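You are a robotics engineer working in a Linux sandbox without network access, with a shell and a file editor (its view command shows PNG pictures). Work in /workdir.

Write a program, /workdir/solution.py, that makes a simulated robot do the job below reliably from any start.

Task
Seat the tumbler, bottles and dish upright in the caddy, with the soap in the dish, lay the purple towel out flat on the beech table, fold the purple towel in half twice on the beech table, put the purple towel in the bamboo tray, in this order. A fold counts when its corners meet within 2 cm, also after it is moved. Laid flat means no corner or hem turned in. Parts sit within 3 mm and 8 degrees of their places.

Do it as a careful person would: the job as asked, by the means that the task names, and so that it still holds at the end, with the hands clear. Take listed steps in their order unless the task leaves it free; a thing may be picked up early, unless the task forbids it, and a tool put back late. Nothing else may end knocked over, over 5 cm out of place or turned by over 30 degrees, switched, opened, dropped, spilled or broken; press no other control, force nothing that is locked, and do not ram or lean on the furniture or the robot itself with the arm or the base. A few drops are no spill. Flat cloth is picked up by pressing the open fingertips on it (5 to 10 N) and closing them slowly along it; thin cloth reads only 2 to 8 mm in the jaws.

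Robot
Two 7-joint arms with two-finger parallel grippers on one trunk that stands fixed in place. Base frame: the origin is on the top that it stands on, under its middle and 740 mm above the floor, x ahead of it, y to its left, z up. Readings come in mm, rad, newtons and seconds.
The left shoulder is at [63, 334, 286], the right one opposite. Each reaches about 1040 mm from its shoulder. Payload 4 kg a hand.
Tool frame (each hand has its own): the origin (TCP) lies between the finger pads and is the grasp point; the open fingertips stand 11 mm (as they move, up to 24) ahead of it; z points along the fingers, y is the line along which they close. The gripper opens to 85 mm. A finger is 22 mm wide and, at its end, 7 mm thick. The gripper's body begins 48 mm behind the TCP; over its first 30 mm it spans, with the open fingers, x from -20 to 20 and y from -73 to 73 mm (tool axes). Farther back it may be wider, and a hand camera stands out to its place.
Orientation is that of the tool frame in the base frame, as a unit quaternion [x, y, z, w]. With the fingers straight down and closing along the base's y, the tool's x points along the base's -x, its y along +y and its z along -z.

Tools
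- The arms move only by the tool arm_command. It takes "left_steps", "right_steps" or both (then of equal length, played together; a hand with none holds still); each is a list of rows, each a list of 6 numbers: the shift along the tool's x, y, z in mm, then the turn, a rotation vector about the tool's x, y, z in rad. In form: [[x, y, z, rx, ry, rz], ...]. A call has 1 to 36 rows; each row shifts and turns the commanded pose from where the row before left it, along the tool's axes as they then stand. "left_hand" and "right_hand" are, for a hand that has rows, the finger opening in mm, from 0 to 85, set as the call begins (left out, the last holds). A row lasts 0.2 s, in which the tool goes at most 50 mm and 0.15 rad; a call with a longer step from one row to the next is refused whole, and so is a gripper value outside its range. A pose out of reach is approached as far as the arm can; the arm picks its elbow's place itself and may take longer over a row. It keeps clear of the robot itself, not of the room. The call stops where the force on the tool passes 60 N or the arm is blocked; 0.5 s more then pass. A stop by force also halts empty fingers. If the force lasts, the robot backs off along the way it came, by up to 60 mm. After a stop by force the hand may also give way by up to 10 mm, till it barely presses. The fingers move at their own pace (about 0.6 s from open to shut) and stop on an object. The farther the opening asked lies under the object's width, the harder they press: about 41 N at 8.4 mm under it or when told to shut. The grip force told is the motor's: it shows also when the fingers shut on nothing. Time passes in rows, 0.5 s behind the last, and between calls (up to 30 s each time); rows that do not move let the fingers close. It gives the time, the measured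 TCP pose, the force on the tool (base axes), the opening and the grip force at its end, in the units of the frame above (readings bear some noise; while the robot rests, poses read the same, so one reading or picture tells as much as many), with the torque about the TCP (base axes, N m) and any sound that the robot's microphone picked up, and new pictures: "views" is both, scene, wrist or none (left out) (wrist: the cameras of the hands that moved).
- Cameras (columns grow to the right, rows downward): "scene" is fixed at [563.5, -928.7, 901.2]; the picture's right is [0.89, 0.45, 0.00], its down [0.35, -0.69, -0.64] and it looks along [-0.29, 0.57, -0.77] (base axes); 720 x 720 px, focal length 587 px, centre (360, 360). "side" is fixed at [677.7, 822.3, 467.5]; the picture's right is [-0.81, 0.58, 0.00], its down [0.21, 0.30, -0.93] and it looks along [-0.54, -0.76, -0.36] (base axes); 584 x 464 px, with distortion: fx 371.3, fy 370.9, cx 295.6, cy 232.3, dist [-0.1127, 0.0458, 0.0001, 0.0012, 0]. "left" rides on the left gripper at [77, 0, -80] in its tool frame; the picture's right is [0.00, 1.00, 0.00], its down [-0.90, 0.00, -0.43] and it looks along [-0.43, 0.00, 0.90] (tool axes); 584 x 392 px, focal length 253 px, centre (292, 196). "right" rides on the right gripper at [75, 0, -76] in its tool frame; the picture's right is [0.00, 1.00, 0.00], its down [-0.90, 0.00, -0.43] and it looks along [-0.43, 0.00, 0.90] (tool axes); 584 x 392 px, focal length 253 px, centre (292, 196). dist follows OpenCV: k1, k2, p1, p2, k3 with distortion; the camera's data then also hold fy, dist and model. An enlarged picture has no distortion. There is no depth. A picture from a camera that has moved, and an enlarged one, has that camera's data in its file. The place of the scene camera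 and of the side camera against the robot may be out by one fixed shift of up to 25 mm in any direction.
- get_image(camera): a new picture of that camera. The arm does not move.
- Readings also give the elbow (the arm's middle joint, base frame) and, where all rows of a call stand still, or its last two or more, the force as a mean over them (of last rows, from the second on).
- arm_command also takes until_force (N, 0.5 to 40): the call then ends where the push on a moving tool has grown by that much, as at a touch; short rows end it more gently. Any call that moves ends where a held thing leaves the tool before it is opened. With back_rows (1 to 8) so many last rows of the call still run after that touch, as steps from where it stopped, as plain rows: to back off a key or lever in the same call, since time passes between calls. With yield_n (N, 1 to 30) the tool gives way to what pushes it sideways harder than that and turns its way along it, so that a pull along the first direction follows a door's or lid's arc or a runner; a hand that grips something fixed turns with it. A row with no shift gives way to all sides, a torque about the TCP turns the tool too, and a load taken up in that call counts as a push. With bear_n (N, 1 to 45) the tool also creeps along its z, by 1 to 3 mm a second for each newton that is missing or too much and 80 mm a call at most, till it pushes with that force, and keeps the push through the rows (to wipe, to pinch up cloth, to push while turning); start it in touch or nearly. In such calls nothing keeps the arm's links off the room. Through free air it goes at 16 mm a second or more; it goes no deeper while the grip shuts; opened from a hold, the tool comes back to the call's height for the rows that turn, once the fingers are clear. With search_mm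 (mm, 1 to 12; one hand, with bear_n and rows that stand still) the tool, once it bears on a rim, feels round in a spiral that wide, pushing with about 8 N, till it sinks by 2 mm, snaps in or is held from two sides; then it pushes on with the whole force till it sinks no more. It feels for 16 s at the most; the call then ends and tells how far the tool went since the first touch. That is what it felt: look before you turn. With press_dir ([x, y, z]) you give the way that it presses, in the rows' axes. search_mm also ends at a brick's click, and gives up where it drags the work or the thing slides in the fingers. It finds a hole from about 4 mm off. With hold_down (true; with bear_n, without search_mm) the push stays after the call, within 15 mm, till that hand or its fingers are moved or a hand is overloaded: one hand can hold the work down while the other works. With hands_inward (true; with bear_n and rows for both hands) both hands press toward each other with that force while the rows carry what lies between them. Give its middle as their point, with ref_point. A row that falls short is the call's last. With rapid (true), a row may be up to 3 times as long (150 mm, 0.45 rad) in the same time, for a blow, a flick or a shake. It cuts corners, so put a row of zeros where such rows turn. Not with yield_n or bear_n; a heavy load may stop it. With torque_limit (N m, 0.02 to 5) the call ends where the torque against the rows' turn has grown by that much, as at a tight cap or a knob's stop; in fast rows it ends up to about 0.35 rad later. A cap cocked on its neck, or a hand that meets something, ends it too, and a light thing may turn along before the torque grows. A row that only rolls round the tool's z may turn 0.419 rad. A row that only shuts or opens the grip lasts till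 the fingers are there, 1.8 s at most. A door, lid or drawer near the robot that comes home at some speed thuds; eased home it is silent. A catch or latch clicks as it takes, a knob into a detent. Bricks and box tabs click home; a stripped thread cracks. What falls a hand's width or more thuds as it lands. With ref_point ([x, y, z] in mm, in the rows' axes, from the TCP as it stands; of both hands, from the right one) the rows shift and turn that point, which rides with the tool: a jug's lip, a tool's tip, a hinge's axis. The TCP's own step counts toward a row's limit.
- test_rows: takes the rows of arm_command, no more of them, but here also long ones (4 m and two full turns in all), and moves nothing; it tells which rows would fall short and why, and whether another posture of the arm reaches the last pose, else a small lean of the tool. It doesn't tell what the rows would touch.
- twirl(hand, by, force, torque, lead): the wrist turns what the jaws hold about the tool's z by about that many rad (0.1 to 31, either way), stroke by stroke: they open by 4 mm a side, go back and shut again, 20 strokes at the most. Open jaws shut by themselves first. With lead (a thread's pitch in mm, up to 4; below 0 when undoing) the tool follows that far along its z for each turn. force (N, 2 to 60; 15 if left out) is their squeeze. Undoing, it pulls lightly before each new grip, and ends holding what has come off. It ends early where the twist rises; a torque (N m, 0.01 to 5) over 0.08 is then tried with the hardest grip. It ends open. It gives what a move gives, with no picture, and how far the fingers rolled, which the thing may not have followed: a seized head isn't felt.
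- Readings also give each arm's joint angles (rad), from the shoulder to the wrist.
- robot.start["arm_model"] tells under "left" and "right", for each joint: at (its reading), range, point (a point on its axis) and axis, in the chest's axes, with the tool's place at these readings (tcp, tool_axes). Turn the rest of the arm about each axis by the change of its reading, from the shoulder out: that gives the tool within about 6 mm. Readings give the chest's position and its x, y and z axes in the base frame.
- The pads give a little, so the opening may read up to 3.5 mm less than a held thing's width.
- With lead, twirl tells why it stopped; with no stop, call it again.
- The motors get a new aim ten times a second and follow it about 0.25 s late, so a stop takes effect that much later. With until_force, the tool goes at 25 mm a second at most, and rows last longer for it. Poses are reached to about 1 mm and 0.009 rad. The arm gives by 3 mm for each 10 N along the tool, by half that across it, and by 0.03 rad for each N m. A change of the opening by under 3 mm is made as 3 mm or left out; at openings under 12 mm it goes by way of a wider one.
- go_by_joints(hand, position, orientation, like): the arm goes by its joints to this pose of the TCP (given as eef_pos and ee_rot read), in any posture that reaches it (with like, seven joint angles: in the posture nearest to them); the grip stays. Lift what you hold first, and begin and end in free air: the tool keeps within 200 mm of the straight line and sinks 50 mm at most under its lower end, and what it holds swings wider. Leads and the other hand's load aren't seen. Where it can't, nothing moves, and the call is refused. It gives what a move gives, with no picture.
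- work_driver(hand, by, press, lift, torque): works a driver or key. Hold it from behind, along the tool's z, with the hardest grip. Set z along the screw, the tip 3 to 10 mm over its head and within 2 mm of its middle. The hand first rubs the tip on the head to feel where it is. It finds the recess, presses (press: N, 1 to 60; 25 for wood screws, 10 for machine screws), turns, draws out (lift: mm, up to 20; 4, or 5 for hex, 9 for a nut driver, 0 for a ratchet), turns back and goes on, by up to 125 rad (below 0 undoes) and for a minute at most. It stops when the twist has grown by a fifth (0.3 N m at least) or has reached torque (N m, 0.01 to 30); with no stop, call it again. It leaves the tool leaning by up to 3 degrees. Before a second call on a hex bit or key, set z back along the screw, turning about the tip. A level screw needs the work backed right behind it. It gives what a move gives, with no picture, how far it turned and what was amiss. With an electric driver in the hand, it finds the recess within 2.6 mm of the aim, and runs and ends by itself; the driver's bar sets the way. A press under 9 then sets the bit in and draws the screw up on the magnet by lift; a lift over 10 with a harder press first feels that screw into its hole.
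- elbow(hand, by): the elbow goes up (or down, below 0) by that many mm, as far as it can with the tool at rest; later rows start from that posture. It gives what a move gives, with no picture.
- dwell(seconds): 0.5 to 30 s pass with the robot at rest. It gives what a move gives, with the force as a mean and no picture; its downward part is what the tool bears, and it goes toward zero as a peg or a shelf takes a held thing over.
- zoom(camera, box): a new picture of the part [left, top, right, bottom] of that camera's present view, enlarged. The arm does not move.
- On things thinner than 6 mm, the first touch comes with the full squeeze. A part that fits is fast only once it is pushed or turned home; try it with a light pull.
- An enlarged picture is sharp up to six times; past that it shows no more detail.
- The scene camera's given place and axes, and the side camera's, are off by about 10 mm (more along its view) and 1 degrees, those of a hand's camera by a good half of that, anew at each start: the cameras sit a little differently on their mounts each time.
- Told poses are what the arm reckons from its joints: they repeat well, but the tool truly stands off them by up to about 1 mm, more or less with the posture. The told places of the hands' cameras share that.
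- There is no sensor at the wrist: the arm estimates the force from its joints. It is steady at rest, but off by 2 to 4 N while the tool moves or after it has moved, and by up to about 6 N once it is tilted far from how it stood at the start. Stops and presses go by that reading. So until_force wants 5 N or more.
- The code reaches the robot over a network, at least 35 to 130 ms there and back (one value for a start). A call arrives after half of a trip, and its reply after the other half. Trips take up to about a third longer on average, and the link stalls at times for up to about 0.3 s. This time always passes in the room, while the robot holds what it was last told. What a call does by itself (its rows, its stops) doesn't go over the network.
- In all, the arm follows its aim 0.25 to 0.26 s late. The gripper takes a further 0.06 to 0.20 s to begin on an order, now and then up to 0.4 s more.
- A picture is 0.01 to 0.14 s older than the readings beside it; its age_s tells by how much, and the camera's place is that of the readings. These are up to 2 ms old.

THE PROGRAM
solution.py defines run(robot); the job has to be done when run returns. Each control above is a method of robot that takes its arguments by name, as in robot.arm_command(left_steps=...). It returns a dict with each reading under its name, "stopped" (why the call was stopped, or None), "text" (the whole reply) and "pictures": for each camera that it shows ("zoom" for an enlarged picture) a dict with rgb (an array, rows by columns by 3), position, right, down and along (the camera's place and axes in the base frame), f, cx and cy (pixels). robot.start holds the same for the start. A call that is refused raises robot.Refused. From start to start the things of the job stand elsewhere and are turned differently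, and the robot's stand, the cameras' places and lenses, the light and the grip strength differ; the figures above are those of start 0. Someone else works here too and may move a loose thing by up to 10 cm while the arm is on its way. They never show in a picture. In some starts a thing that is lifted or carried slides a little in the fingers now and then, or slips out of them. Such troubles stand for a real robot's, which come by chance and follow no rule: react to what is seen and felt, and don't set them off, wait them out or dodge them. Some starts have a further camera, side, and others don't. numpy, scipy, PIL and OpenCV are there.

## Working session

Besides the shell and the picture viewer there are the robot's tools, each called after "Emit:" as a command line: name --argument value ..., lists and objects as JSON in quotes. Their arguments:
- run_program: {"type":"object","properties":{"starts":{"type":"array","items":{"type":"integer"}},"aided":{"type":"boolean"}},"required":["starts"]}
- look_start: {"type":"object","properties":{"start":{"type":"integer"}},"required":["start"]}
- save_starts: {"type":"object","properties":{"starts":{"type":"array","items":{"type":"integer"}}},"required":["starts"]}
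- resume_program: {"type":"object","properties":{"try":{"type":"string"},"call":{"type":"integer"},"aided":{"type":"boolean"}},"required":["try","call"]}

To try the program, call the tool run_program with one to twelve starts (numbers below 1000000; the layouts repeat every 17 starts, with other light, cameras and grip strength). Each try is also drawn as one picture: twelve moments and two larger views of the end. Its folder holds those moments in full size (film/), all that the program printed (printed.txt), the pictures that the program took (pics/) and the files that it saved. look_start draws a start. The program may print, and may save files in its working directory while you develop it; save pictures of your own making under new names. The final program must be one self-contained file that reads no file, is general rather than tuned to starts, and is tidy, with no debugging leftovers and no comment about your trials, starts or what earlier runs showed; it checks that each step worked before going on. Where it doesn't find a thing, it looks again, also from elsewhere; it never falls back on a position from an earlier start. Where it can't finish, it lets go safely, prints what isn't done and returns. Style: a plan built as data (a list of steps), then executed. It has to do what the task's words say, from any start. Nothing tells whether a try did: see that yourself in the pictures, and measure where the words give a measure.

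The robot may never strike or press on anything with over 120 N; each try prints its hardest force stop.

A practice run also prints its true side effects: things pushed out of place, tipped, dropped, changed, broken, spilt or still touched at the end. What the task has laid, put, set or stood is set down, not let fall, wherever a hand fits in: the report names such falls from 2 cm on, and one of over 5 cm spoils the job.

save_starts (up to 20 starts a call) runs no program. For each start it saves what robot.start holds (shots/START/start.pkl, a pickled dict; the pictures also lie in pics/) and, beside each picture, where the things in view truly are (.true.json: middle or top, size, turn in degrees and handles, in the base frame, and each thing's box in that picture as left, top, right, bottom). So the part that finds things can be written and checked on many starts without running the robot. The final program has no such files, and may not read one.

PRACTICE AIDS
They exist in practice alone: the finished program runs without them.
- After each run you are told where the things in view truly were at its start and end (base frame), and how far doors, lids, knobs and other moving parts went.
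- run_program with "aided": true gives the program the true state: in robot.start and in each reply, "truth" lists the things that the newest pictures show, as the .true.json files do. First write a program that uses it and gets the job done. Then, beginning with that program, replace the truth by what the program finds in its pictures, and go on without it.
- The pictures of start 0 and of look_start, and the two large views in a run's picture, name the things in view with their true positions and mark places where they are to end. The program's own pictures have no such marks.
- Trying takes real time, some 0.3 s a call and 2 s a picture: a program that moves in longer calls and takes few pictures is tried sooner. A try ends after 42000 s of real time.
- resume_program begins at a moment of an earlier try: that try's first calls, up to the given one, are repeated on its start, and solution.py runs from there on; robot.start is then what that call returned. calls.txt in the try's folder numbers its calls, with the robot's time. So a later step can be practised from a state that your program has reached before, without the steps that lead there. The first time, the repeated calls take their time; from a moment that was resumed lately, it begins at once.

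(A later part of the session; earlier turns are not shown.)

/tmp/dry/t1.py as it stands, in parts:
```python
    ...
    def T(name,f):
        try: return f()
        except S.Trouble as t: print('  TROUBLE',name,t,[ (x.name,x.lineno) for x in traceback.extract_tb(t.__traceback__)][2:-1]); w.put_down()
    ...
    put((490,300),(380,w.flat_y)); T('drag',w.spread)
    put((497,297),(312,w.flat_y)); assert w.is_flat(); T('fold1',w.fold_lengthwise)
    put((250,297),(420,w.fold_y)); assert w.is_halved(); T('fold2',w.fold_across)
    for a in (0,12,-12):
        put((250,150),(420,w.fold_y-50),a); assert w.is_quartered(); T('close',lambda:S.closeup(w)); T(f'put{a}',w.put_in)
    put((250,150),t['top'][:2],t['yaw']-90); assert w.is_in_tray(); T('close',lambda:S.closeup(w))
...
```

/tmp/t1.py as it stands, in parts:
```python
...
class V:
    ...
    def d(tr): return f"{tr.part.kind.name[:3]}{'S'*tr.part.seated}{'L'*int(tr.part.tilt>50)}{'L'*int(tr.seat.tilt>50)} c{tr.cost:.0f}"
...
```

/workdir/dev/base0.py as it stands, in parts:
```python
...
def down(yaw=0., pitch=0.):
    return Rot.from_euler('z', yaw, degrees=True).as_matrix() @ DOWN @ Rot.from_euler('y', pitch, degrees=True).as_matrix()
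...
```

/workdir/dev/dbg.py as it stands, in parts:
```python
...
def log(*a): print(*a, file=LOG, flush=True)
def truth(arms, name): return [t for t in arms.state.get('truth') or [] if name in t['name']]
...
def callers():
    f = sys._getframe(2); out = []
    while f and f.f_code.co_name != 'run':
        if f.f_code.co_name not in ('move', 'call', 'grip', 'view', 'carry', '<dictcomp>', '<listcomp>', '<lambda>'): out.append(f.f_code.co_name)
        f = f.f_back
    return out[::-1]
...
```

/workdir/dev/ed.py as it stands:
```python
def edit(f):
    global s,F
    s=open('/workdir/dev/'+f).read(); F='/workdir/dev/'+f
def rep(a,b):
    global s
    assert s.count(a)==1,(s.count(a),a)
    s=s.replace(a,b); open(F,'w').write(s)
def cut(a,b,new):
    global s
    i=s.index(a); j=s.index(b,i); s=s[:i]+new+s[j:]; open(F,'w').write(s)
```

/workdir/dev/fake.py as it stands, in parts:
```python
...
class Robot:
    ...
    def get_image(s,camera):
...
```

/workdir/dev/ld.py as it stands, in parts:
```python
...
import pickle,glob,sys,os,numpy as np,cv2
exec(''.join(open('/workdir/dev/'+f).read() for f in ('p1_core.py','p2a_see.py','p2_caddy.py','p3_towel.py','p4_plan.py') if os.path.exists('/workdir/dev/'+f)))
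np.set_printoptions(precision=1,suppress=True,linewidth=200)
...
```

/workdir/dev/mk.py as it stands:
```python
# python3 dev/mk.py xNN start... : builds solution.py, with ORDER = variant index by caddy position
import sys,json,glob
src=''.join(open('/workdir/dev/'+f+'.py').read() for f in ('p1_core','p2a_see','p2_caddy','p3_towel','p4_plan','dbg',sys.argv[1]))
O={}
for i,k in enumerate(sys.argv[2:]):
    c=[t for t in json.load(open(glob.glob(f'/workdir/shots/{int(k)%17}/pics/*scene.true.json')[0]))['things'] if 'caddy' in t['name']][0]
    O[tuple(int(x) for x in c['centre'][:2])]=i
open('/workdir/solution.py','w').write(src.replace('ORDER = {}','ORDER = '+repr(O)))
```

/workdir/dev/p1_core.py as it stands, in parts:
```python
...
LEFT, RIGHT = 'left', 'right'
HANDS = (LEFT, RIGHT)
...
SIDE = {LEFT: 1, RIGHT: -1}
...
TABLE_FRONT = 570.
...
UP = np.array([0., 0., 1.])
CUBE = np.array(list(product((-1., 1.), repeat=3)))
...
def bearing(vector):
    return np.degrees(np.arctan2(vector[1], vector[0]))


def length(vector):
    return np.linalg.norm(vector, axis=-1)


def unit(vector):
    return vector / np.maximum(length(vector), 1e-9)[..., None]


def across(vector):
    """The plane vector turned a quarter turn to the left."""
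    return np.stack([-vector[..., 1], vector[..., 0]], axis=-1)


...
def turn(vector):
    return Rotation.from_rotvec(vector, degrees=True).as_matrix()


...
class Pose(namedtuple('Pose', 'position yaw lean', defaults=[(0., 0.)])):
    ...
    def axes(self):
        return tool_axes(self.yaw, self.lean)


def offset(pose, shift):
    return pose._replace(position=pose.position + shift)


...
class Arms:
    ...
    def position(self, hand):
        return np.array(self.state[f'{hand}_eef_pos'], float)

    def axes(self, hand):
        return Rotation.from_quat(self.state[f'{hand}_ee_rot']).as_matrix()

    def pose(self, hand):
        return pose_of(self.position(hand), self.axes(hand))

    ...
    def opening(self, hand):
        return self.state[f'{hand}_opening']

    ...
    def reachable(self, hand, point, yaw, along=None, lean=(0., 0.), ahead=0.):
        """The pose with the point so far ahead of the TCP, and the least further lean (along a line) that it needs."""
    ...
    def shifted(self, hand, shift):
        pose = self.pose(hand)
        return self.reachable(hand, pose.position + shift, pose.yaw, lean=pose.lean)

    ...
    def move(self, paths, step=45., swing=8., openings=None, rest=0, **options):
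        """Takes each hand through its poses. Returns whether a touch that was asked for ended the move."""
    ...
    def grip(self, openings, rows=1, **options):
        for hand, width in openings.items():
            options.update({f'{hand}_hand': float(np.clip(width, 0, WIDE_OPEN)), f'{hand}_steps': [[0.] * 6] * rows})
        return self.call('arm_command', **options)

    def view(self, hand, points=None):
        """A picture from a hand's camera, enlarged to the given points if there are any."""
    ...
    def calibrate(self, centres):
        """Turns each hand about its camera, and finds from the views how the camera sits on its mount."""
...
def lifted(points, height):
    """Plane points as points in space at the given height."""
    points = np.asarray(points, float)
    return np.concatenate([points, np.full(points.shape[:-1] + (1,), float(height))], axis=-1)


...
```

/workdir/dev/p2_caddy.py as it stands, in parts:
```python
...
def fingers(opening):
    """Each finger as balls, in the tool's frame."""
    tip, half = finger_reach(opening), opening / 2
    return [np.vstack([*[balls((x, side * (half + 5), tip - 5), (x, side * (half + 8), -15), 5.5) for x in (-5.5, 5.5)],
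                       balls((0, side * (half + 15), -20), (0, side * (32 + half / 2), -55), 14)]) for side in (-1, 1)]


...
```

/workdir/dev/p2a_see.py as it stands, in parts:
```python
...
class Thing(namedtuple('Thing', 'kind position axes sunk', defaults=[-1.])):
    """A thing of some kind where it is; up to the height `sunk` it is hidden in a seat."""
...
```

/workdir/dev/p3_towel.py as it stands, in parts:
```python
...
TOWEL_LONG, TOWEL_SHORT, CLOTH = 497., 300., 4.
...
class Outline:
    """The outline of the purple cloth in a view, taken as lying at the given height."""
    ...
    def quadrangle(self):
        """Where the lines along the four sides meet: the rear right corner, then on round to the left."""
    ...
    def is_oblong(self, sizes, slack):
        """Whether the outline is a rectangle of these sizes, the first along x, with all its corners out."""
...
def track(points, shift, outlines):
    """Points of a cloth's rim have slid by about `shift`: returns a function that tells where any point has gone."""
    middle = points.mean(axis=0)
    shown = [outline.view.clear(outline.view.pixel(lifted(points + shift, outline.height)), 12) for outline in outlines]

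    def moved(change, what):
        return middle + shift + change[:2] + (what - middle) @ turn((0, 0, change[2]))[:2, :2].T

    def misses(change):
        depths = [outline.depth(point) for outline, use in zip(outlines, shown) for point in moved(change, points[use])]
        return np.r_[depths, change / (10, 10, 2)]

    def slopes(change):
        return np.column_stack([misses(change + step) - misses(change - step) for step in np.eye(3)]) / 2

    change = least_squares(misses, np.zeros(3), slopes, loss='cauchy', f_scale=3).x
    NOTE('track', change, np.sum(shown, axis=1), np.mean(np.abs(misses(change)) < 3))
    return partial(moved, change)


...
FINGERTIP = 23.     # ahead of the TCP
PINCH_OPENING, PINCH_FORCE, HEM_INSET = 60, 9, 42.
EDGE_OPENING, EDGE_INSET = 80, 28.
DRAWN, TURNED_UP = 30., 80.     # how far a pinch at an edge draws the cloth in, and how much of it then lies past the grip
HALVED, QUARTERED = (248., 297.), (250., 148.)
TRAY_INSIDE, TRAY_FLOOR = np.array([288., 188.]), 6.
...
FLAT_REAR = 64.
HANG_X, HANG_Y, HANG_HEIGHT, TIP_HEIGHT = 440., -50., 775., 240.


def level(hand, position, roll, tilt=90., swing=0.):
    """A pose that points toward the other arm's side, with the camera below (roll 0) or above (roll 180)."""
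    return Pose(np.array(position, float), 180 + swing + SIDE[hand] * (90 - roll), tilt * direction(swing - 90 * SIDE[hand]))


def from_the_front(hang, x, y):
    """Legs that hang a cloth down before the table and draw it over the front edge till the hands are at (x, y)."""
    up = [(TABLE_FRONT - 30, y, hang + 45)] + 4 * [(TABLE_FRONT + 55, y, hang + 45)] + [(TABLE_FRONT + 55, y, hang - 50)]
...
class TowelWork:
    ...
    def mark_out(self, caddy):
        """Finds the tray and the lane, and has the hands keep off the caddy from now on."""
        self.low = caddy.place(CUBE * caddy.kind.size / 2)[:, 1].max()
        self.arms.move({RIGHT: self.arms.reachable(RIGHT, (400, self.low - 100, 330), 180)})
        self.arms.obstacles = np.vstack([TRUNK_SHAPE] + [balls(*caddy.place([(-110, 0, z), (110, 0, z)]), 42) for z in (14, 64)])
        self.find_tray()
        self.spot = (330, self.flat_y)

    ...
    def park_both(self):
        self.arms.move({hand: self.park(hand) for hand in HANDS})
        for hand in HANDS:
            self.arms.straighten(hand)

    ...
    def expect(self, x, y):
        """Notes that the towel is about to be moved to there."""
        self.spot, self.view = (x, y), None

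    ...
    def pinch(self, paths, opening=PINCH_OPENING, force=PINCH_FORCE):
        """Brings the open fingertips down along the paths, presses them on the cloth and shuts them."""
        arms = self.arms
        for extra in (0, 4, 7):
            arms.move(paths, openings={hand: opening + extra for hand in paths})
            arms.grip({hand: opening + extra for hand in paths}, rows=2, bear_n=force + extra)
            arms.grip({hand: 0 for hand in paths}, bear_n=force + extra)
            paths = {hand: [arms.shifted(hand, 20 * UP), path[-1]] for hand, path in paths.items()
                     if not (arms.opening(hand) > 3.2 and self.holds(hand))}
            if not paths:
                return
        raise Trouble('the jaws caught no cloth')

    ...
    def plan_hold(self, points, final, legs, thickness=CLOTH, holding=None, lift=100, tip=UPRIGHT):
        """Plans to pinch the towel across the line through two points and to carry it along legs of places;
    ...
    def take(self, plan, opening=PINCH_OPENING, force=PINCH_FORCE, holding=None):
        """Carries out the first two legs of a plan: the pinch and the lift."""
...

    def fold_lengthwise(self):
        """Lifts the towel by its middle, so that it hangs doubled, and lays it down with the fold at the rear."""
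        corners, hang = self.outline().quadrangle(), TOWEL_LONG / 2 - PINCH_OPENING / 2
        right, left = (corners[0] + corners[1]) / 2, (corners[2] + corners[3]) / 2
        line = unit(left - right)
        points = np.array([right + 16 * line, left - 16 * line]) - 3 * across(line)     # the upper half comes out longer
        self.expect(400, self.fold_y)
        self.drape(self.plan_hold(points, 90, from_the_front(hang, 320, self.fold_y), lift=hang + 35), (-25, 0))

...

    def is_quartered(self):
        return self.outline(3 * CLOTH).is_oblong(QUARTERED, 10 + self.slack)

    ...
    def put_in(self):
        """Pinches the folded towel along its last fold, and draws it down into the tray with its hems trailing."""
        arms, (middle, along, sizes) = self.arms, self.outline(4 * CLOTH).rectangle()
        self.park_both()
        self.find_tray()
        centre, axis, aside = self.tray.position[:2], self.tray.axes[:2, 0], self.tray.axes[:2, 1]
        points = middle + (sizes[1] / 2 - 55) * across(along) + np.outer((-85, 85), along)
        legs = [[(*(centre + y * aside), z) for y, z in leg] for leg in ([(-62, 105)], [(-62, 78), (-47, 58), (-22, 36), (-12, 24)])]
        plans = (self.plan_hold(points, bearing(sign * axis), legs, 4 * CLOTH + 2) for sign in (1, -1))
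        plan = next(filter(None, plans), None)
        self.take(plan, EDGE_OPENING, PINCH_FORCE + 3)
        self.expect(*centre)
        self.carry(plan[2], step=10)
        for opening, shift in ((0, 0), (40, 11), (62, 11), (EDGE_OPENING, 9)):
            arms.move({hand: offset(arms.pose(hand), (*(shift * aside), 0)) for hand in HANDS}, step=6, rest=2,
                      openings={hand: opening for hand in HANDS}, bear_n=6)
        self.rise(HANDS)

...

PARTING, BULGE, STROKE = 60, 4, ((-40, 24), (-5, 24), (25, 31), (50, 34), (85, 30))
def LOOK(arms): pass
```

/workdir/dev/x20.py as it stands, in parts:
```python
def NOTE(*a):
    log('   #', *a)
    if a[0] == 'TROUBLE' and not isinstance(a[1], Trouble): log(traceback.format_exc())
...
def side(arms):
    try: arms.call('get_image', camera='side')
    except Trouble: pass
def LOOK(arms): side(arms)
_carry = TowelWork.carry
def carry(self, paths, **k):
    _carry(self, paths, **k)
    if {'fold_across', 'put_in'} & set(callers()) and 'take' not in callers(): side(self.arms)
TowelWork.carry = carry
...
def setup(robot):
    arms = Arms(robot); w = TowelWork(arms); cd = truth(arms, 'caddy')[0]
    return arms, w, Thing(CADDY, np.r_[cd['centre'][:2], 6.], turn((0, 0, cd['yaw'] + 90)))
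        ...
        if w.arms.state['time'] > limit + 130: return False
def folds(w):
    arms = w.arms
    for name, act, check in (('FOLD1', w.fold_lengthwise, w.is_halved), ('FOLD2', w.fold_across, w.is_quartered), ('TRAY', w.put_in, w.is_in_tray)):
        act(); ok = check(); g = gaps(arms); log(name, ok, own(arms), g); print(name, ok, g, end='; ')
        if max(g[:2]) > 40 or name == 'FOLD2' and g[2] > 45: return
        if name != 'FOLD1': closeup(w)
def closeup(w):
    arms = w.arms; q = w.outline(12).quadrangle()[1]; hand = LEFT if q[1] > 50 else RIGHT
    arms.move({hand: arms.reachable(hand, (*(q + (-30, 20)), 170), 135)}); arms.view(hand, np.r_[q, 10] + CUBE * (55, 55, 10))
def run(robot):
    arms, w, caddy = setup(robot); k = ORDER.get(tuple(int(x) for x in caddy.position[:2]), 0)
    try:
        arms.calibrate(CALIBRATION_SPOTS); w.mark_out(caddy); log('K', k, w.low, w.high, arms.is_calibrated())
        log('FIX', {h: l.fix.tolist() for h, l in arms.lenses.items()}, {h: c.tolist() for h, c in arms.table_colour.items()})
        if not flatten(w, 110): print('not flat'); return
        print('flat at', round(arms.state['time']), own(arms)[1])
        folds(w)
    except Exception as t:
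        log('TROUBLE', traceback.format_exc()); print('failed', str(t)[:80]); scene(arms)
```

```bash
cd /workdir; cp dev/p3_towel.py dev/old/p3_x20.py
python3 - <<'E'
exec(open('/workdir/dev/ed.py').read()); edit('p3_towel.py')
cut("    change = least_squares(misses, np.zeros(3)","    NOTE('track'","""    change = np.zeros(3)
    for scale in (15, 3):
        change = least_squares(misses, change, slopes, loss='cauchy', f_scale=scale).x
""")
rep("""EDGE_OPENING, EDGE_INSET = 80, 28.
DRAWN, TURNED_UP = 30., 80.     # how far a pinch at an edge draws the cloth in, and how much of it then lies past the grip
""","""STACK_OPENING = 80
DRAWN = 30.     # how far a pinch at an edge draws the cloth in
""")
rep("""HANG_X, HANG_Y, HANG_HEIGHT, TIP_HEIGHT = 440., -50., 775., 240.
""","""HANG_X, HANG_Y, HANG_HEIGHT, TIP_HEIGHT = 440., -50., 775., 240.

# A fold carries the edge between the `near` corners (the right hand's, then the left's) onto the `far` ones. The jaws
# come down `inset` from that edge and `margins` along it, and `turned_up` of the cloth ends beyond their grip.
# `fullness` shapes the arc of the hands. The outer layer of the second fold has the longer way round and falls short;
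# the `skew` of the first fold shares that out between the upper and the lower half of the stack.
Fold = namedtuple('Fold', 'layers near far opening inset margins turned_up fullness skew')
FIRST_FOLD = Fold(1, (1, 2), (0, 3), 60, 22., (16, -16), 62., (0.96, 0.85, 0.9, 0.8, 0.8, 1), 2.5)
SECOND_FOLD = Fold(2, (2, 3), (1, 0), STACK_OPENING, 28., (28, -16), 77., (0.96, 0.92, 0.9, 0.93, 0.97, 1), 0.)
""")
cut("    def fold_lengthwise(self):","    def is_quartered",'''    def fold_over(self, fold, pull=(0., 0.)):
        """Pinches an edge, draws the towel along by `pull`, and lays the edge where the opposite one is then seen."""
        arms, height = self.arms, fold.layers * CLOTH
        outline = self.outline(height)
        near, far = outline.quadrangle()[[fold.near, fold.far], :]
        way, line = unit(np.mean(far - near, axis=0)), unit(far[1] - far[0])
        margins, drawn = np.outer(fold.margins, line), pull - DRAWN * way
        points, goals = near + margins + fold.inset * way, far + margins - fold.turned_up * way
        start, end = points.mean(axis=0) + pull, goals.mean(axis=0) + drawn
        crease, radius = (start + end) / 2, length(end - start) / 2
        arc = [(*(crease - share * radius * np.cos(angle) * way), share * radius * np.sin(angle) + rise)
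               for angle, share, rise in zip(np.radians([30, 60, 90, 120, 150, 180]), fold.fullness,
                                             np.linspace(2 * height, 11 * fold.layers + 12, 6))]
        plan = self.plan_hold(points, bearing(line), (arc[:3], arc[3:]), height, lift=0, tip=TIP * fold.layers * way)
        self.expect(*(crease + radius * way * 0.65))
        self.take(plan, fold.opening, PINCH_FORCE + fold.layers - 1)
        rim = outline.points[(outline.points - far[1]) @ way > -45]
        moved = track(rim[::3], drawn, [Outline(arms.view(hand), height) for hand in HANDS])
        pivot = crease - drawn
        shifts = lifted(moved(pivot + (goals - pivot) @ turn((0, 0, fold.skew))[:2, :2].T) - goals - drawn, 0)
        NOTE('far', *moved(far), 'shifts', *shifts)
        self.carry({hand: [offset(pose, shift) for pose in plan[2][hand]] for hand, shift in zip((RIGHT, LEFT), shifts)}, step=20)
        self.brush_open(way, {LEFT: 11 * fold.layers + 1, RIGHT: 15 * fold.layers - 3})

    def brush_open(self, way, tops):
        """Lets go of the hem that the pinch has turned up, and turns it down like a page with the shut fingers."""
        arms = self.arms
        arms.grip({hand: PARTING for hand in HANDS}, rows=2)
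        poses = arms.poses()

        def stroke(*stations):
            return {hand: [pose._replace(position=np.r_[pose.position[:2] + ahead * way, tops[hand] + rise + FINGERTIP])
                           for ahead, rise in stations] for hand, pose in poses.items()}
        arms.move(stroke((0, 47), (-40, 47)), step=25)
        LOOK(arms)
        arms.grip({hand: 0 for hand in HANDS})
        arms.move(stroke(*STROKE), step=10)
        LOOK(arms)
        self.rise(HANDS)

    def fold_lengthwise(self):
        """Folds the front half back, after drawing the towel so far forward that the fold comes to lie near the table's edge."""
        rear = self.outline().quadrangle()[[0, 3]].mean(axis=0)
        self.fold_over(FIRST_FOLD, (TABLE_FRONT - HALVED[0] - DRAWN - 30, self.fold_y) - rear)

    def is_halved(self):
        outline = self.outline(2 * CLOTH)
        return outline.is_oblong(HALVED, 10 + self.slack) and outline.points[:, 1].max() < self.high - 28

    def fold_across(self):
        self.fold_over(SECOND_FOLD)

''')
s=s.replace('EDGE_OPENING','STACK_OPENING')
rep("([(-62, 105)], [(-62, 78), (-47, 58), (-22, 36), (-12, 24)])","([(-45, 105)], [(-45, 78), (-30, 58), (-5, 36), (5, 24)])")
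rep("PARTING, BULGE, STROKE = 60, 4, ((-40, 24), (-5, 24), (25, 31), (50, 34), (85, 30))","PARTING, TIP, STAGES, STROKE = 60, 2.5, [(0,)], ((-40, 1), (-5, 1), (25, 8), (50, 11), (85, 7))")
rep("""            arms.grip({hand: 0 for hand in paths}, bear_n=force + extra)
""","""            for share in STAGES[0]:
                arms.grip({hand: share * opening for hand in paths}, bear_n=force + extra)
""")
E
cat > dev/x21.py <<'E'
E
python3 - <<'E'
s=open('/workdir/dev/x20.py').read()
s=s.replace("if {'fold_across', 'put_in'} & set(callers()) and 'take' not in callers(): side(self.arms)","if {'fold_over', 'put_in'} & set(callers()): side(self.arms)")
s=s.replace("def LOOK(arms): side(arms)","""def LOOK(arms):
    side(arms)
    if 'fold_lengthwise' in callers(): jaws(arms, 90, 40)
def jaws(arms, r=45, ahead=5):
    for h in HANDS: arms.view(h, arms.position(h) + ahead * arms.axes(h)[:, 2] + CUBE * (r, 15, 25))""")
s=s.replace("        if name != 'FOLD1': closeup(w)","        closeup(w)")
s=s.replace("q = w.outline(12).quadrangle()[1]; hand = LEFT if q[1] > 50 else RIGHT\n    arms.move({hand: arms.reachable(hand, (*(q + (-30, 20)), 170), 135)})","q = w.outline(12).quadrangle()[0]; hand = LEFT if q[1] > 50 else RIGHT\n    arms.move({hand: arms.reachable(hand, (*(q + (30, 20)), 170), 225)})")
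s=s.replace("        folds(w)\n","        variant(w, k)\n")
s=s.replace("def run(robot):",'''STAGED = (0.8, 0.6, 0.4, 0.2, 0)
def true_corners(arms):
    c = np.array([t for t in truth(arms, 'towel') if 'own_corners' in t][0]['own_corners'], float)[:, :2]; m = c.mean(axis=0)
    return c[np.argsort(np.arctan2(*(c - m).T[::-1]))]
def drag(w, front):
    arms = w.arms; c = true_corners(arms); down, back = {}, {}
    for h, (r, f) in ((RIGHT, c[[0, 1]]), (LEFT, c[[3, 2]])):
        start = (f + (-70, 0) if front else r + (90, 0)) - (0, 45 * SIDE[h]); shift = 566 - f[0] + 15 if front else 58 - r[0]
        p = arms.reachable(h, (*start, CLOTH + 4), arms.pose(h).yaw, ahead=FINGERTIP)
        down[h] = [arms.shifted(h, 50 * UP), offset(p, 45 * UP), offset(p, 2 * UP)]; back[h] = np.array([shift, 0, 0])
    arms.move(down, openings={h: 70 for h in HANDS}); arms.grip({h: 70 for h in HANDS}, rows=2, bear_n=7)
    arms.move({h: offset(arms.pose(h), back[h]) for h in HANDS}, step=10, bear_n=7)
    arms.move({h: arms.shifted(h, 45 * UP) for h in HANDS})
def pinch_tests(w, tests):
    arms = w.arms; w.park_both()
    for n, (W, offL, offR, staged) in enumerate(tests):
        c = true_corners(arms); right, left = (c[0] + c[1]) / 2, (c[2] + c[3]) / 2; line = unit(left - right)
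        points = np.array([right + 16 * line - offR * across(line), left - 16 * line - offL * across(line)])
        yaws = {LEFT: bearing(line), RIGHT: bearing(line) + 180}
        paths = {h: [arms.reachable(h, (*p, z), yaws[h], line, ahead=FINGERTIP) for z in ((150, 50, 3) if n == 0 else (50, 3))] for h, p in zip((RIGHT, LEFT), points)}
        STAGES[0] = STAGED if staged else (0,)
        w.pinch(paths, W); d = true_corners(arms); jaws(arms)
        res = [(round(float(arms.position(h)[0] - (d[i, 0] + d[j, 0]) / 2), 1), int(d[i, 0] - c[i, 0]), int(c[j, 0] - d[j, 0]), arms.opening(h)) for h, i, j in ((LEFT, 3, 2), (RIGHT, 0, 1))]
        log('PINCH', W, offL, offR, staged, 'len', length(c[[0, 3]] - c[[1, 2]]).round(), res)
        arms.grip({h: 70 for h in HANDS})
        if n < len(tests) - 1: drag(w, n % 2 == 0)
def variant(w, k):
    global FIRST_FOLD, TIP
    if k == 4: return pinch_tests(w, [(60, 6, 6, 0), (60, 6, 6, 1), (60, -9, 9, 0), (60, -9, 9, 1), (60, 12, -6, 1), (50, 6, -6, 0), (50, -9, 9, 0)])
    if k == 5: return pinch_tests(w, [(80, 0, 0, 0), (80, 6, 6, 0), (80, 6, 6, 1), (80, -9, 9, 0), (80, 12, -6, 0), (70, 6, 6, 0), (70, -9, 9, 0)])
    if k == 1: STAGES[0] = STAGED
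    if k == 2: FIRST_FOLD = FIRST_FOLD._replace(inset=28., opening=56, turned_up=66.)
    if k == 3: FIRST_FOLD = FIRST_FOLD._replace(inset=34., opening=80, turned_up=84.); STAGES[0] = STAGED
    folds(w)
def run(robot):''')
open('/workdir/dev/x21.py','w').write(s)
E
python3 dev/mk.py x21 0 3 11 8 1 5; cd /tmp/dry; sed -i "s/T('fold1',w.fold_lengthwise)/T('fold1',w.fold_lengthwise); put((250,297),(420,w.fold_y)); T('close',lambda:S.closeup(w))/" t1.py; python3 t1.py 0 3 4 8 11 1 5 2>&1 | tail -30
```

```text
== start 0 -287 146 -60 -50
  LIMIT right (61, [227.0, -199.0, 42.0], [38, 25, 1, 145, -3, 6, 55]) ['fold_over', 'brush_open']
== start 3 -284 152 -60 -50
  LIMIT right (68, [224.0, -199.0, 42.0], [39, 25, 1, 145, -3, 5, 55]) ['fold_over', 'brush_open']
== start 4 -423 60 -105 -132
  ELBOW right (-131, [114.0, -214.0, 484.0]) ['drape', 'take']
  LIMIT right (89, [240.0, -238.0, 42.0], [27, 25, 0, 145, -2, 5, 65]) ['fold_over', 'brush_open']
== start 8 -425 97 -68 -95
  LIMIT right (52, [235.0, -203.0, 42.0], [36, 26, 1, 145, -2, 6, 57]) ['fold_over', 'brush_open']
== start 11 -266 184 -60 -36
  LIMIT right (99, [212.0, -201.0, 42.0], [40, 25, 1, 145, -3, 4, 54]) ['fold_over', 'brush_open']
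  LIMIT right (18, [212.0, -201.0, 77.0], [42, 17, 3, 145, -3, 20, 53]) ['brush_open', 'rise']
== start 1 -328 151 -60 -50
  LIMIT right (68, [224.0, -198.0, 42.0], [39, 25, 1, 145, -3, 5, 54]) ['fold_over', 'brush_open']
== start 5 -339 163 -60 -50
  LIMIT right (64, [226.0, -198.0, 42.0], [39, 25, 1, 145, -3, 6, 55]) ['fold_over', 'brush_open']
```

```bash
cd /workdir; python3 - <<'E'
exec(open('/workdir/dev/ed.py').read()); edit('p3_towel.py')
rep("""            return {hand: [pose._replace(position=np.r_[pose.position[:2] + ahead * way, tops[hand] + rise + FINGERTIP])
                           for ahead, rise in stations] for hand, pose in poses.items()}
""","""            return {hand: [arms.reachable(hand, (*((pose.position + FINGERTIP * pose.axes[:, 2])[:2] + ahead * way), tops[hand] + rise),
                                          pose.yaw, lean=pose.lean, ahead=FINGERTIP)
                           for ahead, rise in stations] for hand, pose in poses.items()}
""")
E
python3 dev/mk.py x21 0 3 11 8 1 5; cd /tmp/dry; python3 t1.py 0 1 2 3 4 5 6 7 8 9 10 11 12 13 14 15 16 2>&1 | grep -v "^==" | tail -30
cat > /tmp/dry/t3.py <<'E'
import warnings; warnings.simplefilter("ignore")
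import sys; sys.path[:0]=['/workdir','/workdir/dev']
import fake, solution as S, numpy as np, traceback, builtins
S.pickle=type('P',(),{'dump':staticmethod(lambda *a:0)}); S.cv2.imwrite=lambda *a:0; S.open=lambda *a:builtins.open('/dev/null','wb')
fake.Robot.zoom=lambda s,camera,box: dict(s.st,pictures={'zoom':s.get_image(camera)['pictures'][camera]})
for k,v in ((1,4),(5,5)):
    r=fake.Robot(k); arms,w,cd=S.setup(r); t=[x for x in r.start['truth'] if x['name']=='towel tray'][0]
    S.find_rims=lambda *a:(S.Thing(S.TRAY,np.r_[t['top'][:2],0],S.turn((0,0,t['yaw']+90))),1)
    S.align=lambda v,m:np.zeros(6); S.scene=S.side=lambda a:None
    arms.calibrate(S.CALIBRATION_SPOTS); w.mark_out(cd)
    S.truth=lambda a,n:[{'own_corners':[[64,-208,3],[562,-208,3],[562,88,3],[64,88,3]],'lies_open':1}]
    print(S.true_corners(arms)); S.variant(w,v); print('ok',arms.state['time'])
E
python3 t3.py 2>&1 | tail -20
```

```text
  ELBOW right (-131, [114.0, -214.0, 484.0]) ['drape', 'take']
 [  64.   88.]]
Traceback (most recent call last):
  File "/tmp/dry/t3.py", line 12, in <module>
    print(S.true_corners(arms)); S.variant(w,v); print('ok',arms.state['time'])
                                 ~~~~~~~~~^^^^^
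  File "/workdir/solution.py", line 2057, in variant
    if k == 4: return pinch_tests(w, [(60, 6, 6, 0), (60, 6, 6, 1), (60, -9, 9, 0), (60, -9, 9, 1), (60, 12, -6, 1), (50, 6, -6, 0), (50, -9, 9, 0)])
                      ~~~~~~~~~~~^^^^^^^^^^^^^^^^^^^^^^^^^^^^^^^^^^^^^^^^^^^^^^^^^^^^^^^^^^^^^^^^^^^^^^^^^^^^^^^^^^^^^^^^^^^^^^^^^^^^^^^^^^^^^^^^^^^^
  File "/workdir/solution.py", line 2054, in pinch_tests
    if n < len(tests) - 1: drag(w, n % 2 == 0)
                           ~~~~^^^^^^^^^^^^^^^
  File "/workdir/solution.py", line 2039, in drag
    arms.move(down, openings={h: 70 for h in HANDS}); arms.grip({h: 70 for h in HANDS}, rows=2, bear_n=7)
    ~~~~~~~~~^^^^^^^^^^^^^^^^^^^^^^^^^^^^^^^^^^^^^^^
  File "/workdir/solution.py", line 277, in move
    self._check_way(tracks)
    ~~~~~~~~~~~~~~~^^^^^^^^
  File "/workdir/solution.py", line 256, in _check_way
    raise Trouble('the way is not clear')
solution.Trouble: the way is not clear
```

```bash
cd /workdir; sed -i 's/r + (90, 0)) - (0, 45 \* SIDE\[h\])/r + (130, 0)) - (0, 20 * SIDE[h])/; s/p = arms.reachable(h, (\*start, CLOTH + 4), arms.pose(h).yaw, ahead=FINGERTIP)/p = arms.reachable(h, (*(start + (shift, 0)), CLOTH + 4), arms.pose(h).yaw, direction(90), ahead=FINGERTIP); p = offset(p, (-shift, 0, 0))/' dev/x21.py; python3 dev/mk.py x21 0 3 11 8 1 5; cd /tmp/dry; python3 t3.py 2>&1 | tail -12
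```

```text
 [ 562. -208.]
 [ 562.   88.]
 [  64.   88.]]
ok 72.0
Traceback (most recent call last):
  File "/tmp/dry/t3.py", line 7, in <module>
    r=fake.Robot(k); arms,w,cd=S.setup(r); t=[x for x in r.start['truth'] if x['name']=='towel tray'][0]
                               ~~~~~~~^^^
  File "/workdir/solution.py", line 2009, in setup
    return arms, w, Thing(CADDY, np.r_[cd['centre'][:2], 6.], turn((0, 0, cd['yaw'] + 90)))
                                       ~~^^^^^^^^^^
KeyError: 'centre'
```

```bash
cd /tmp/dry; sed -i 's/for k,v in ((1,4),(5,5)):/for k,v in ((5,5),):/' t3.py; python3 t3.py 2>&1 | tail -1
```

```text
ok 64.0
```

Emit:
run_program --starts '[0,3,11,8,1,5]' --aided true

```text
start 0: the program ran to its end; ended at 315 s after 150 calls; force stops 0; side effects: none; picture: runs/021_start0/film.png
truly, at the start (base frame, mm): bamboo caddy middle [273.0, -367.0, 22.0], turned -72.0 degrees; teal tumbler middle [206.0, -563.0, 50.0], turned -65.0 degrees; travel bottle middle [280.0, -485.0, 47.0], turned 92.0 degrees; travel bottle middle [292.0, -544.0, 47.0], turned 147.0 degrees; travel bottle middle [409.0, -617.0, 15.0], turned -173.0 degrees; china soap dish middle [474.0, -509.0, 15.0], turned 9.0 degrees; pink guest soap middle [357.0, -483.0, 20.0], turned 92.0 degrees; purple towel middle [302.0, -131.0, 22.0], its own corners [[408.0, -120.0, 3.0], [247.0, -200.0, 3.0], [180.0, -143.0, 14.0], [431.0, -62.0, 5.0]], 25% lying open; beech table top [180.0, -105.0, 0.0], turned 90.0 degrees; towel tray top [390.0, 270.0, 6.0], turned 80.0 degrees
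truly, at the end (base frame, mm): bamboo caddy middle [273.0, -367.0, 22.0], turned -72.0 degrees; teal tumbler middle [206.0, -563.0, 50.0], turned -65.0 degrees; travel bottle middle [280.0, -485.0, 47.0], turned 92.0 degrees; travel bottle middle [292.0, -544.0, 47.0], turned 147.0 degrees; travel bottle middle [409.0, -617.0, 15.0], turned -173.0 degrees; china soap dish middle [474.0, -509.0, 15.0], turned 9.0 degrees; pink guest soap middle [357.0, -483.0, 20.0], turned 92.0 degrees; purple towel middle [387.0, 262.0, 23.0], its own corners [[258.0, 220.0, 14.0], [252.0, 228.0, 9.0], [263.0, 238.0, 32.0], [264.0, 219.0, 25.0]], 23% lying open; beech table top [180.0, -105.0, 0.0], turned 90.0 degrees; towel tray top [390.0, 270.0, 6.0], turned 80.0 degrees; bamboo tray middle [390.0, 270.0, 18.0], turned 80.0 degrees; grey parts board middle [331.0, -464.0, 3.0], turned 92.0 degrees
open_up drape draw_back flat at 195 1.0
FOLD1 False [9, 16, 305]; FOLD2 False [11, 15, 15]; TRAY True [10, 19, 19];

start 3: the program ran to its end; ended at 329 s after 163 calls; force stops 0; side effects: none; picture: runs/021_start3/film.png
truly, at the start (base frame, mm): bamboo caddy middle [319.0, -377.0, 22.0], turned 66.0 degrees; teal tumbler middle [243.0, -520.0, 50.0], turned 90.0 degrees; travel bottle middle [244.0, -629.0, 15.0], turned 175.0 degrees; travel bottle middle [322.0, -598.0, 41.0], turned 22.0 degrees; travel bottle middle [313.0, -526.0, 47.0], turned -18.0 degrees; china soap dish middle [413.0, -574.0, 15.0], turned 148.0 degrees; pink guest soap middle [529.0, -596.0, 16.0], turned -77.0 degrees; purple towel middle [302.0, -131.0, 22.0], its own corners [[408.0, -120.0, 3.0], [247.0, -200.0, 3.0], [180.0, -143.0, 14.0], [431.0, -62.0, 5.0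]], 25% lying open; beech table top [180.0, -105.0, 0.0], turned 90.0 degrees; towel tray top [399.0, 254.0, 6.0], turned 91.0 degrees; boot dryer key middle [-136.0, -840.0, 190.0], slid to -0.0 (shut 0.0, open 4.0); grey parts board middle [368.0, -474.0, 3.0], turned 90.0 degrees; bamboo tray middle [399.0, 254.0, 18.0], turned 91.0 degrees
truly, at the end (base frame, mm): bamboo caddy middle [319.0, -377.0, 22.0], turned 66.0 degrees; teal tumbler middle [243.0, -520.0, 50.0], turned 90.0 degrees; travel bottle middle [244.0, -629.0, 15.0], turned 175.0 degrees; travel bottle middle [322.0, -598.0, 41.0], turned 22.0 degrees; travel bottle middle [313.0, -526.0, 47.0], turned -18.0 degrees; china soap dish middle [413.0, -574.0, 15.0], turned 148.0 degrees; pink guest soap middle [529.0, -596.0, 16.0], turned -77.0 degrees; purple towel middle [400.0, 252.0, 20.0], its own corners [[292.0, 188.0, 15.0], [270.0, 193.0, 9.0], [275.0, 209.0, 28.0], [280.0, 194.0, 24.0]], 26% lying open; beech table top [180.0, -105.0, 0.0], turned 90.0 degrees; towel tray top [399.0, 254.0, 6.0], turned 91.0 degrees; bamboo tray middle [399.0, 254.0, 18.0], turned 91.0 degrees; grey parts board middle [368.0, -474.0, 3.0], turned 90.0 degrees
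truly, parts that move: boot dryer key slides from 0 (shut) to 4 (open) mm: -0 at the start, -0 to -0 on the way, -0 at the end
open_up drape draw_back flat at 198 1.0
FOLD1 False [24, 16, 302]; FOLD2 False [22, 15, 23]; TRAY True [23, 16, 27];

start 11: the program ran to its end; ended at 317 s after 149 calls; force stops 0; side effects: none; picture: runs/021_start11/film.png
truly, at the start (base frame, mm): bamboo caddy middle [311.0, -357.0, 22.0], turned -113.0 degrees; teal tumbler middle [192.0, -599.0, 47.0], turned 109.0 degrees; travel bottle middle [449.0, -536.0, 47.0], turned 56.0 degrees; travel bottle middle [155.0, -495.0, 15.0], turned 89.0 degrees; travel bottle middle [302.0, -631.0, 15.0], turned 5.0 degrees; china soap dish middle [532.0, -539.0, 15.0], turned -138.0 degrees; pink guest soap middle [392.0, -485.0, 20.0], turned 93.0 degrees; purple towel middle [302.0, -131.0, 22.0], its own corners [[408.0, -120.0, 3.0], [247.0, -200.0, 3.0], [180.0, -142.0, 14.0], [431.0, -62.0, 5.0]], 25% lying open; towel tray top [378.0, 291.0, 6.0], turned 93.0 degrees; boot dryer key middle [-136.0, -840.0, 190.0], slid to -0.0 (shut 0.0, open 4.0); bamboo tray middle [378.0, 291.0, 18.0], turned 93.0 degrees; grey parts board middle [366.0, -467.0, 3.0], turned 93.0 degrees; black seat seal middle [320.0, 80.0, -184.0], turned 90.0 degrees; chrome shroud middle [245.0, 95.0, -170.0], turned 90.0 degrees; chrome mixer body middle [259.0, -105.0, -161.0], turned 90.0 degrees; red ceramic valve middle [320.0, 145.0, -166.0], turned 90.0 degrees
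truly, at the end (base frame, mm): bamboo caddy middle [311.0, -357.0, 22.0], turned -113.0 degrees; teal tumbler middle [192.0, -599.0, 47.0], turned 109.0 degrees; travel bottle middle [449.0, -536.0, 47.0], turned 56.0 degrees; travel bottle middle [155.0, -495.0, 15.0], turned 89.0 degrees; travel bottle middle [302.0, -631.0, 15.0], turned 5.0 degrees; china soap dish middle [532.0, -539.0, 15.0], turned -138.0 degrees; pink guest soap middle [392.0, -485.0, 20.0], turned 93.0 degrees; purple towel middle [379.0, 282.0, 27.0], its own corners [[272.0, 221.0, 12.0], [258.0, 233.0, 11.0], [261.0, 223.0, 31.0], [271.0, 206.0, 14.0]], 21% lying open; beech table top [180.0, -105.0, 0.0], turned 90.0 degrees; bamboo tray middle [378.0, 291.0, 18.0], turned 93.0 degrees; grey parts board middle [366.0, -467.0, 3.0], turned 93.0 degrees; blue tap head middle [320.0, 215.0, -176.0], turned 90.0 degrees; red ceramic valve middle [320.0, 145.0, -166.0], turned 90.0 degrees; chrome shroud middle [245.0, 95.0, -170.0], turned 90.0 degrees; black seat seal middle [320.0, 80.0, -184.0], turned 90.0 degrees
truly, parts that move: boot dryer key slides from 0 (shut) to 4 (open) mm: -0 at the start, -0 to -0 on the way, -0 at the end
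open_up drape draw_back flat at 196 1.0
FOLD1 False [17, 18, 306]; FOLD2 False [19, 18, 20]; TRAY True [18, 20, 30];

start 8: the program ran to its end; ended at 387 s after 195 calls; force stops 0; side effects: none; picture: runs/021_start8/film.png
truly, at the start (base frame, mm): bamboo caddy middle [265.0, -462.0, 22.0], turned 90.0 degrees; teal tumbler middle [246.0, -652.0, 47.0], turned 8.0 degrees; travel bottle middle [242.0, -571.0, 47.0], turned -114.0 degrees; travel bottle middle [459.0, -683.0, 15.0], turned -176.0 degrees; travel bottle middle [316.0, -582.0, 47.0], turned -23.0 degrees; china soap dish middle [488.0, -570.0, 15.0], turned 90.0 degrees; pink guest soap middle [544.0, -469.0, 18.0], turned 73.0 degrees; purple towel middle [302.0, -181.0, 22.0], its own corners [[408.0, -170.0, 3.0], [247.0, -250.0, 3.0], [180.0, -193.0, 14.0], [431.0, -112.0, 5.0]], 25% lying open; beech table top [180.0, -155.0, 0.0], turned 90.0 degrees; towel tray top [407.0, 202.0, 6.0], turned 88.0 degrees; boot dryer key middle [-136.0, -890.0, 190.0], slid to -0.0 (shut 0.0, open 4.0); grey parts board middle [370.0, -525.0, 3.0], turned 90.0 degrees; bamboo tray middle [407.0, 202.0, 18.0], turned 88.0 degrees
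truly, at the end (base frame, mm): bamboo caddy middle [265.0, -462.0, 22.0], turned 90.0 degrees; teal tumbler middle [246.0, -652.0, 47.0], turned 8.0 degrees; travel bottle middle [242.0, -571.0, 47.0], turned -114.0 degrees; travel bottle middle [459.0, -683.0, 15.0], turned -176.0 degrees; travel bottle middle [316.0, -582.0, 47.0], turned -23.0 degrees; china soap dish middle [488.0, -570.0, 15.0], turned 90.0 degrees; pink guest soap middle [544.0, -469.0, 18.0], turned 73.0 degrees; purple towel middle [408.0, 194.0, 22.0], its own corners [[298.0, 130.0, 16.0], [283.0, 124.0, 9.0], [279.0, 151.0, 25.0], [298.0, 138.0, 21.0]], 23% lying open; beech table top [180.0, -155.0, 0.0], turned 90.0 degrees; towel tray top [407.0, 202.0, 6.0], turned 88.0 degrees; bamboo tray middle [407.0, 202.0, 18.0], turned 88.0 degrees; grey parts board middle [370.0, -525.0, 3.0], turned 90.0 degrees
truly, parts that move: boot dryer key slides from 0 (shut) to 4 (open) mm: -0 at the start, -0 to -0 on the way, -0 at the end
open_up drape draw_back flat at 246 1.0
FOLD1 False [18, 21, 305]; FOLD2 True [21, 9, 18]; TRAY True [16, 23, 28];

start 1: the program ran to its end; ended at 216 s after 93 calls; force stops 0; side effects: none; picture: runs/021_start1/film.png
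truly, at the start (base frame, mm): bamboo caddy middle [273.0, -390.0, 22.0], turned -100.0 degrees; teal tumbler middle [225.0, -599.0, 47.0], turned 7.0 degrees; travel bottle middle [302.0, -490.0, 47.0], turned 90.0 degrees; travel bottle middle [388.0, -548.0, 47.0], turned 101.0 degrees; travel bottle middle [498.0, -631.0, 15.0], turned -6.0 degrees; china soap dish middle [471.0, -516.0, 15.0], turned 90.0 degrees; pink guest soap middle [379.0, -491.0, 20.0], turned 90.0 degrees; purple towel middle [302.0, -131.0, 22.0], its own corners [[408.0, -120.0, 3.0], [247.0, -200.0, 3.0], [180.0, -142.0, 14.0], [431.0, -62.0, 5.0]], 25% lying open; beech table top [180.0, -105.0, 0.0], turned 90.0 degrees; towel tray top [395.0, 253.0, 6.0], turned 91.0 degrees; grey parts board middle [354.0, -470.0, 3.0], turned 90.0 degrees
truly, at the end (base frame, mm): bamboo caddy middle [273.0, -390.0, 22.0], turned -100.0 degrees; teal tumbler middle [225.0, -599.0, 47.0], turned 7.0 degrees; travel bottle middle [302.0, -490.0, 47.0], turned 90.0 degrees; travel bottle middle [388.0, -548.0, 47.0], turned 101.0 degrees; travel bottle middle [498.0, -631.0, 15.0], turned -6.0 degrees; china soap dish middle [471.0, -516.0, 15.0], turned 90.0 degrees; pink guest soap middle [379.0, -491.0, 20.0], turned 90.0 degrees; purple towel middle [337.0, -62.0, 3.0], its own corners [[577.0, -211.0, 3.0], [102.0, -212.0, 4.0], [92.0, 85.0, 7.0], [582.0, 85.0, 9.0]], 100% lying open; beech table top [180.0, -105.0, 0.0], turned 90.0 degrees; towel tray top [395.0, 253.0, 6.0], turned 91.0 degrees; bamboo tray middle [395.0, 253.0, 18.0], turned 91.0 degrees; black seat seal middle [320.0, 80.0, -184.0], turned 90.0 degrees; red ceramic valve middle [320.0, 145.0, -166.0], turned 90.0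 degrees; grey parts board middle [354.0, -470.0, 3.0], turned 90.0 degrees; black seat seal middle [320.0, -290.0, -184.0], turned 90.0 degrees; blue tap head middle [320.0, 215.0, -176.0], turned 90.0 degrees
open_up drape draw_back flat at 195 1.0
failed stopped in row 1 (right hand): the held thing left the tool; the commanded pose

start 5: the program ran to its end; ended at 217 s after 94 calls; force stops 0; side effects: none; picture: runs/021_start5/film.png
truly, at the start (base frame, mm): bamboo caddy middle [277.0, -403.0, 22.0], turned 101.0 degrees; teal tumbler middle [189.0, -601.0, 48.0], turned -87.0 degrees; travel bottle middle [277.0, -512.0, 47.0], turned 110.0 degrees; travel bottle middle [311.0, -570.0, 47.0], turned 101.0 degrees; travel bottle middle [498.0, -469.0, 47.0], turned -6.0 degrees; china soap dish middle [471.0, -573.0, 14.0], turned -66.0 degrees; pink guest soap middle [374.0, -494.0, 20.0], turned 101.0 degrees; purple towel middle [302.0, -131.0, 22.0], its own corners [[408.0, -120.0, 3.0], [247.0, -200.0, 3.0], [180.0, -143.0, 14.0], [431.0, -62.0, 5.0]], 25% lying open; beech table top [180.0, -105.0, 0.0], turned 90.0 degrees; towel tray top [402.0, 273.0, 6.0], turned 94.0 degrees; grey parts board middle [345.0, -480.0, 3.0], turned 101.0 degrees; bamboo tray middle [402.0, 273.0, 18.0], turned 94.0 degrees
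truly, at the end (base frame, mm): bamboo caddy middle [277.0, -403.0, 22.0], turned 101.0 degrees; teal tumbler middle [189.0, -601.0, 48.0], turned -87.0 degrees; travel bottle middle [277.0, -512.0, 47.0], turned 110.0 degrees; travel bottle middle [311.0, -570.0, 47.0], turned 101.0 degrees; travel bottle middle [498.0, -469.0, 47.0], turned -6.0 degrees; china soap dish middle [471.0, -573.0, 14.0], turned -66.0 degrees; pink guest soap middle [374.0, -494.0, 20.0], turned 101.0 degrees; purple towel middle [336.0, -61.0, 4.0], its own corners [[569.0, -212.0, 5.0], [102.0, -210.0, 3.0], [105.0, 88.0, 4.0], [580.0, 82.0, 9.0]], 97% lying open; beech table top [180.0, -105.0, 0.0], turned 90.0 degrees; towel tray top [402.0, 273.0, 6.0], turned 94.0 degrees; bamboo tray middle [402.0, 273.0, 18.0], turned 94.0 degrees; grey parts board middle [345.0, -480.0, 3.0], turned 101.0 degrees
open_up drape draw_back flat at 197 1.0
failed stopped in row 1 (left hand): the held thing left the tool; the commanded pose i
```

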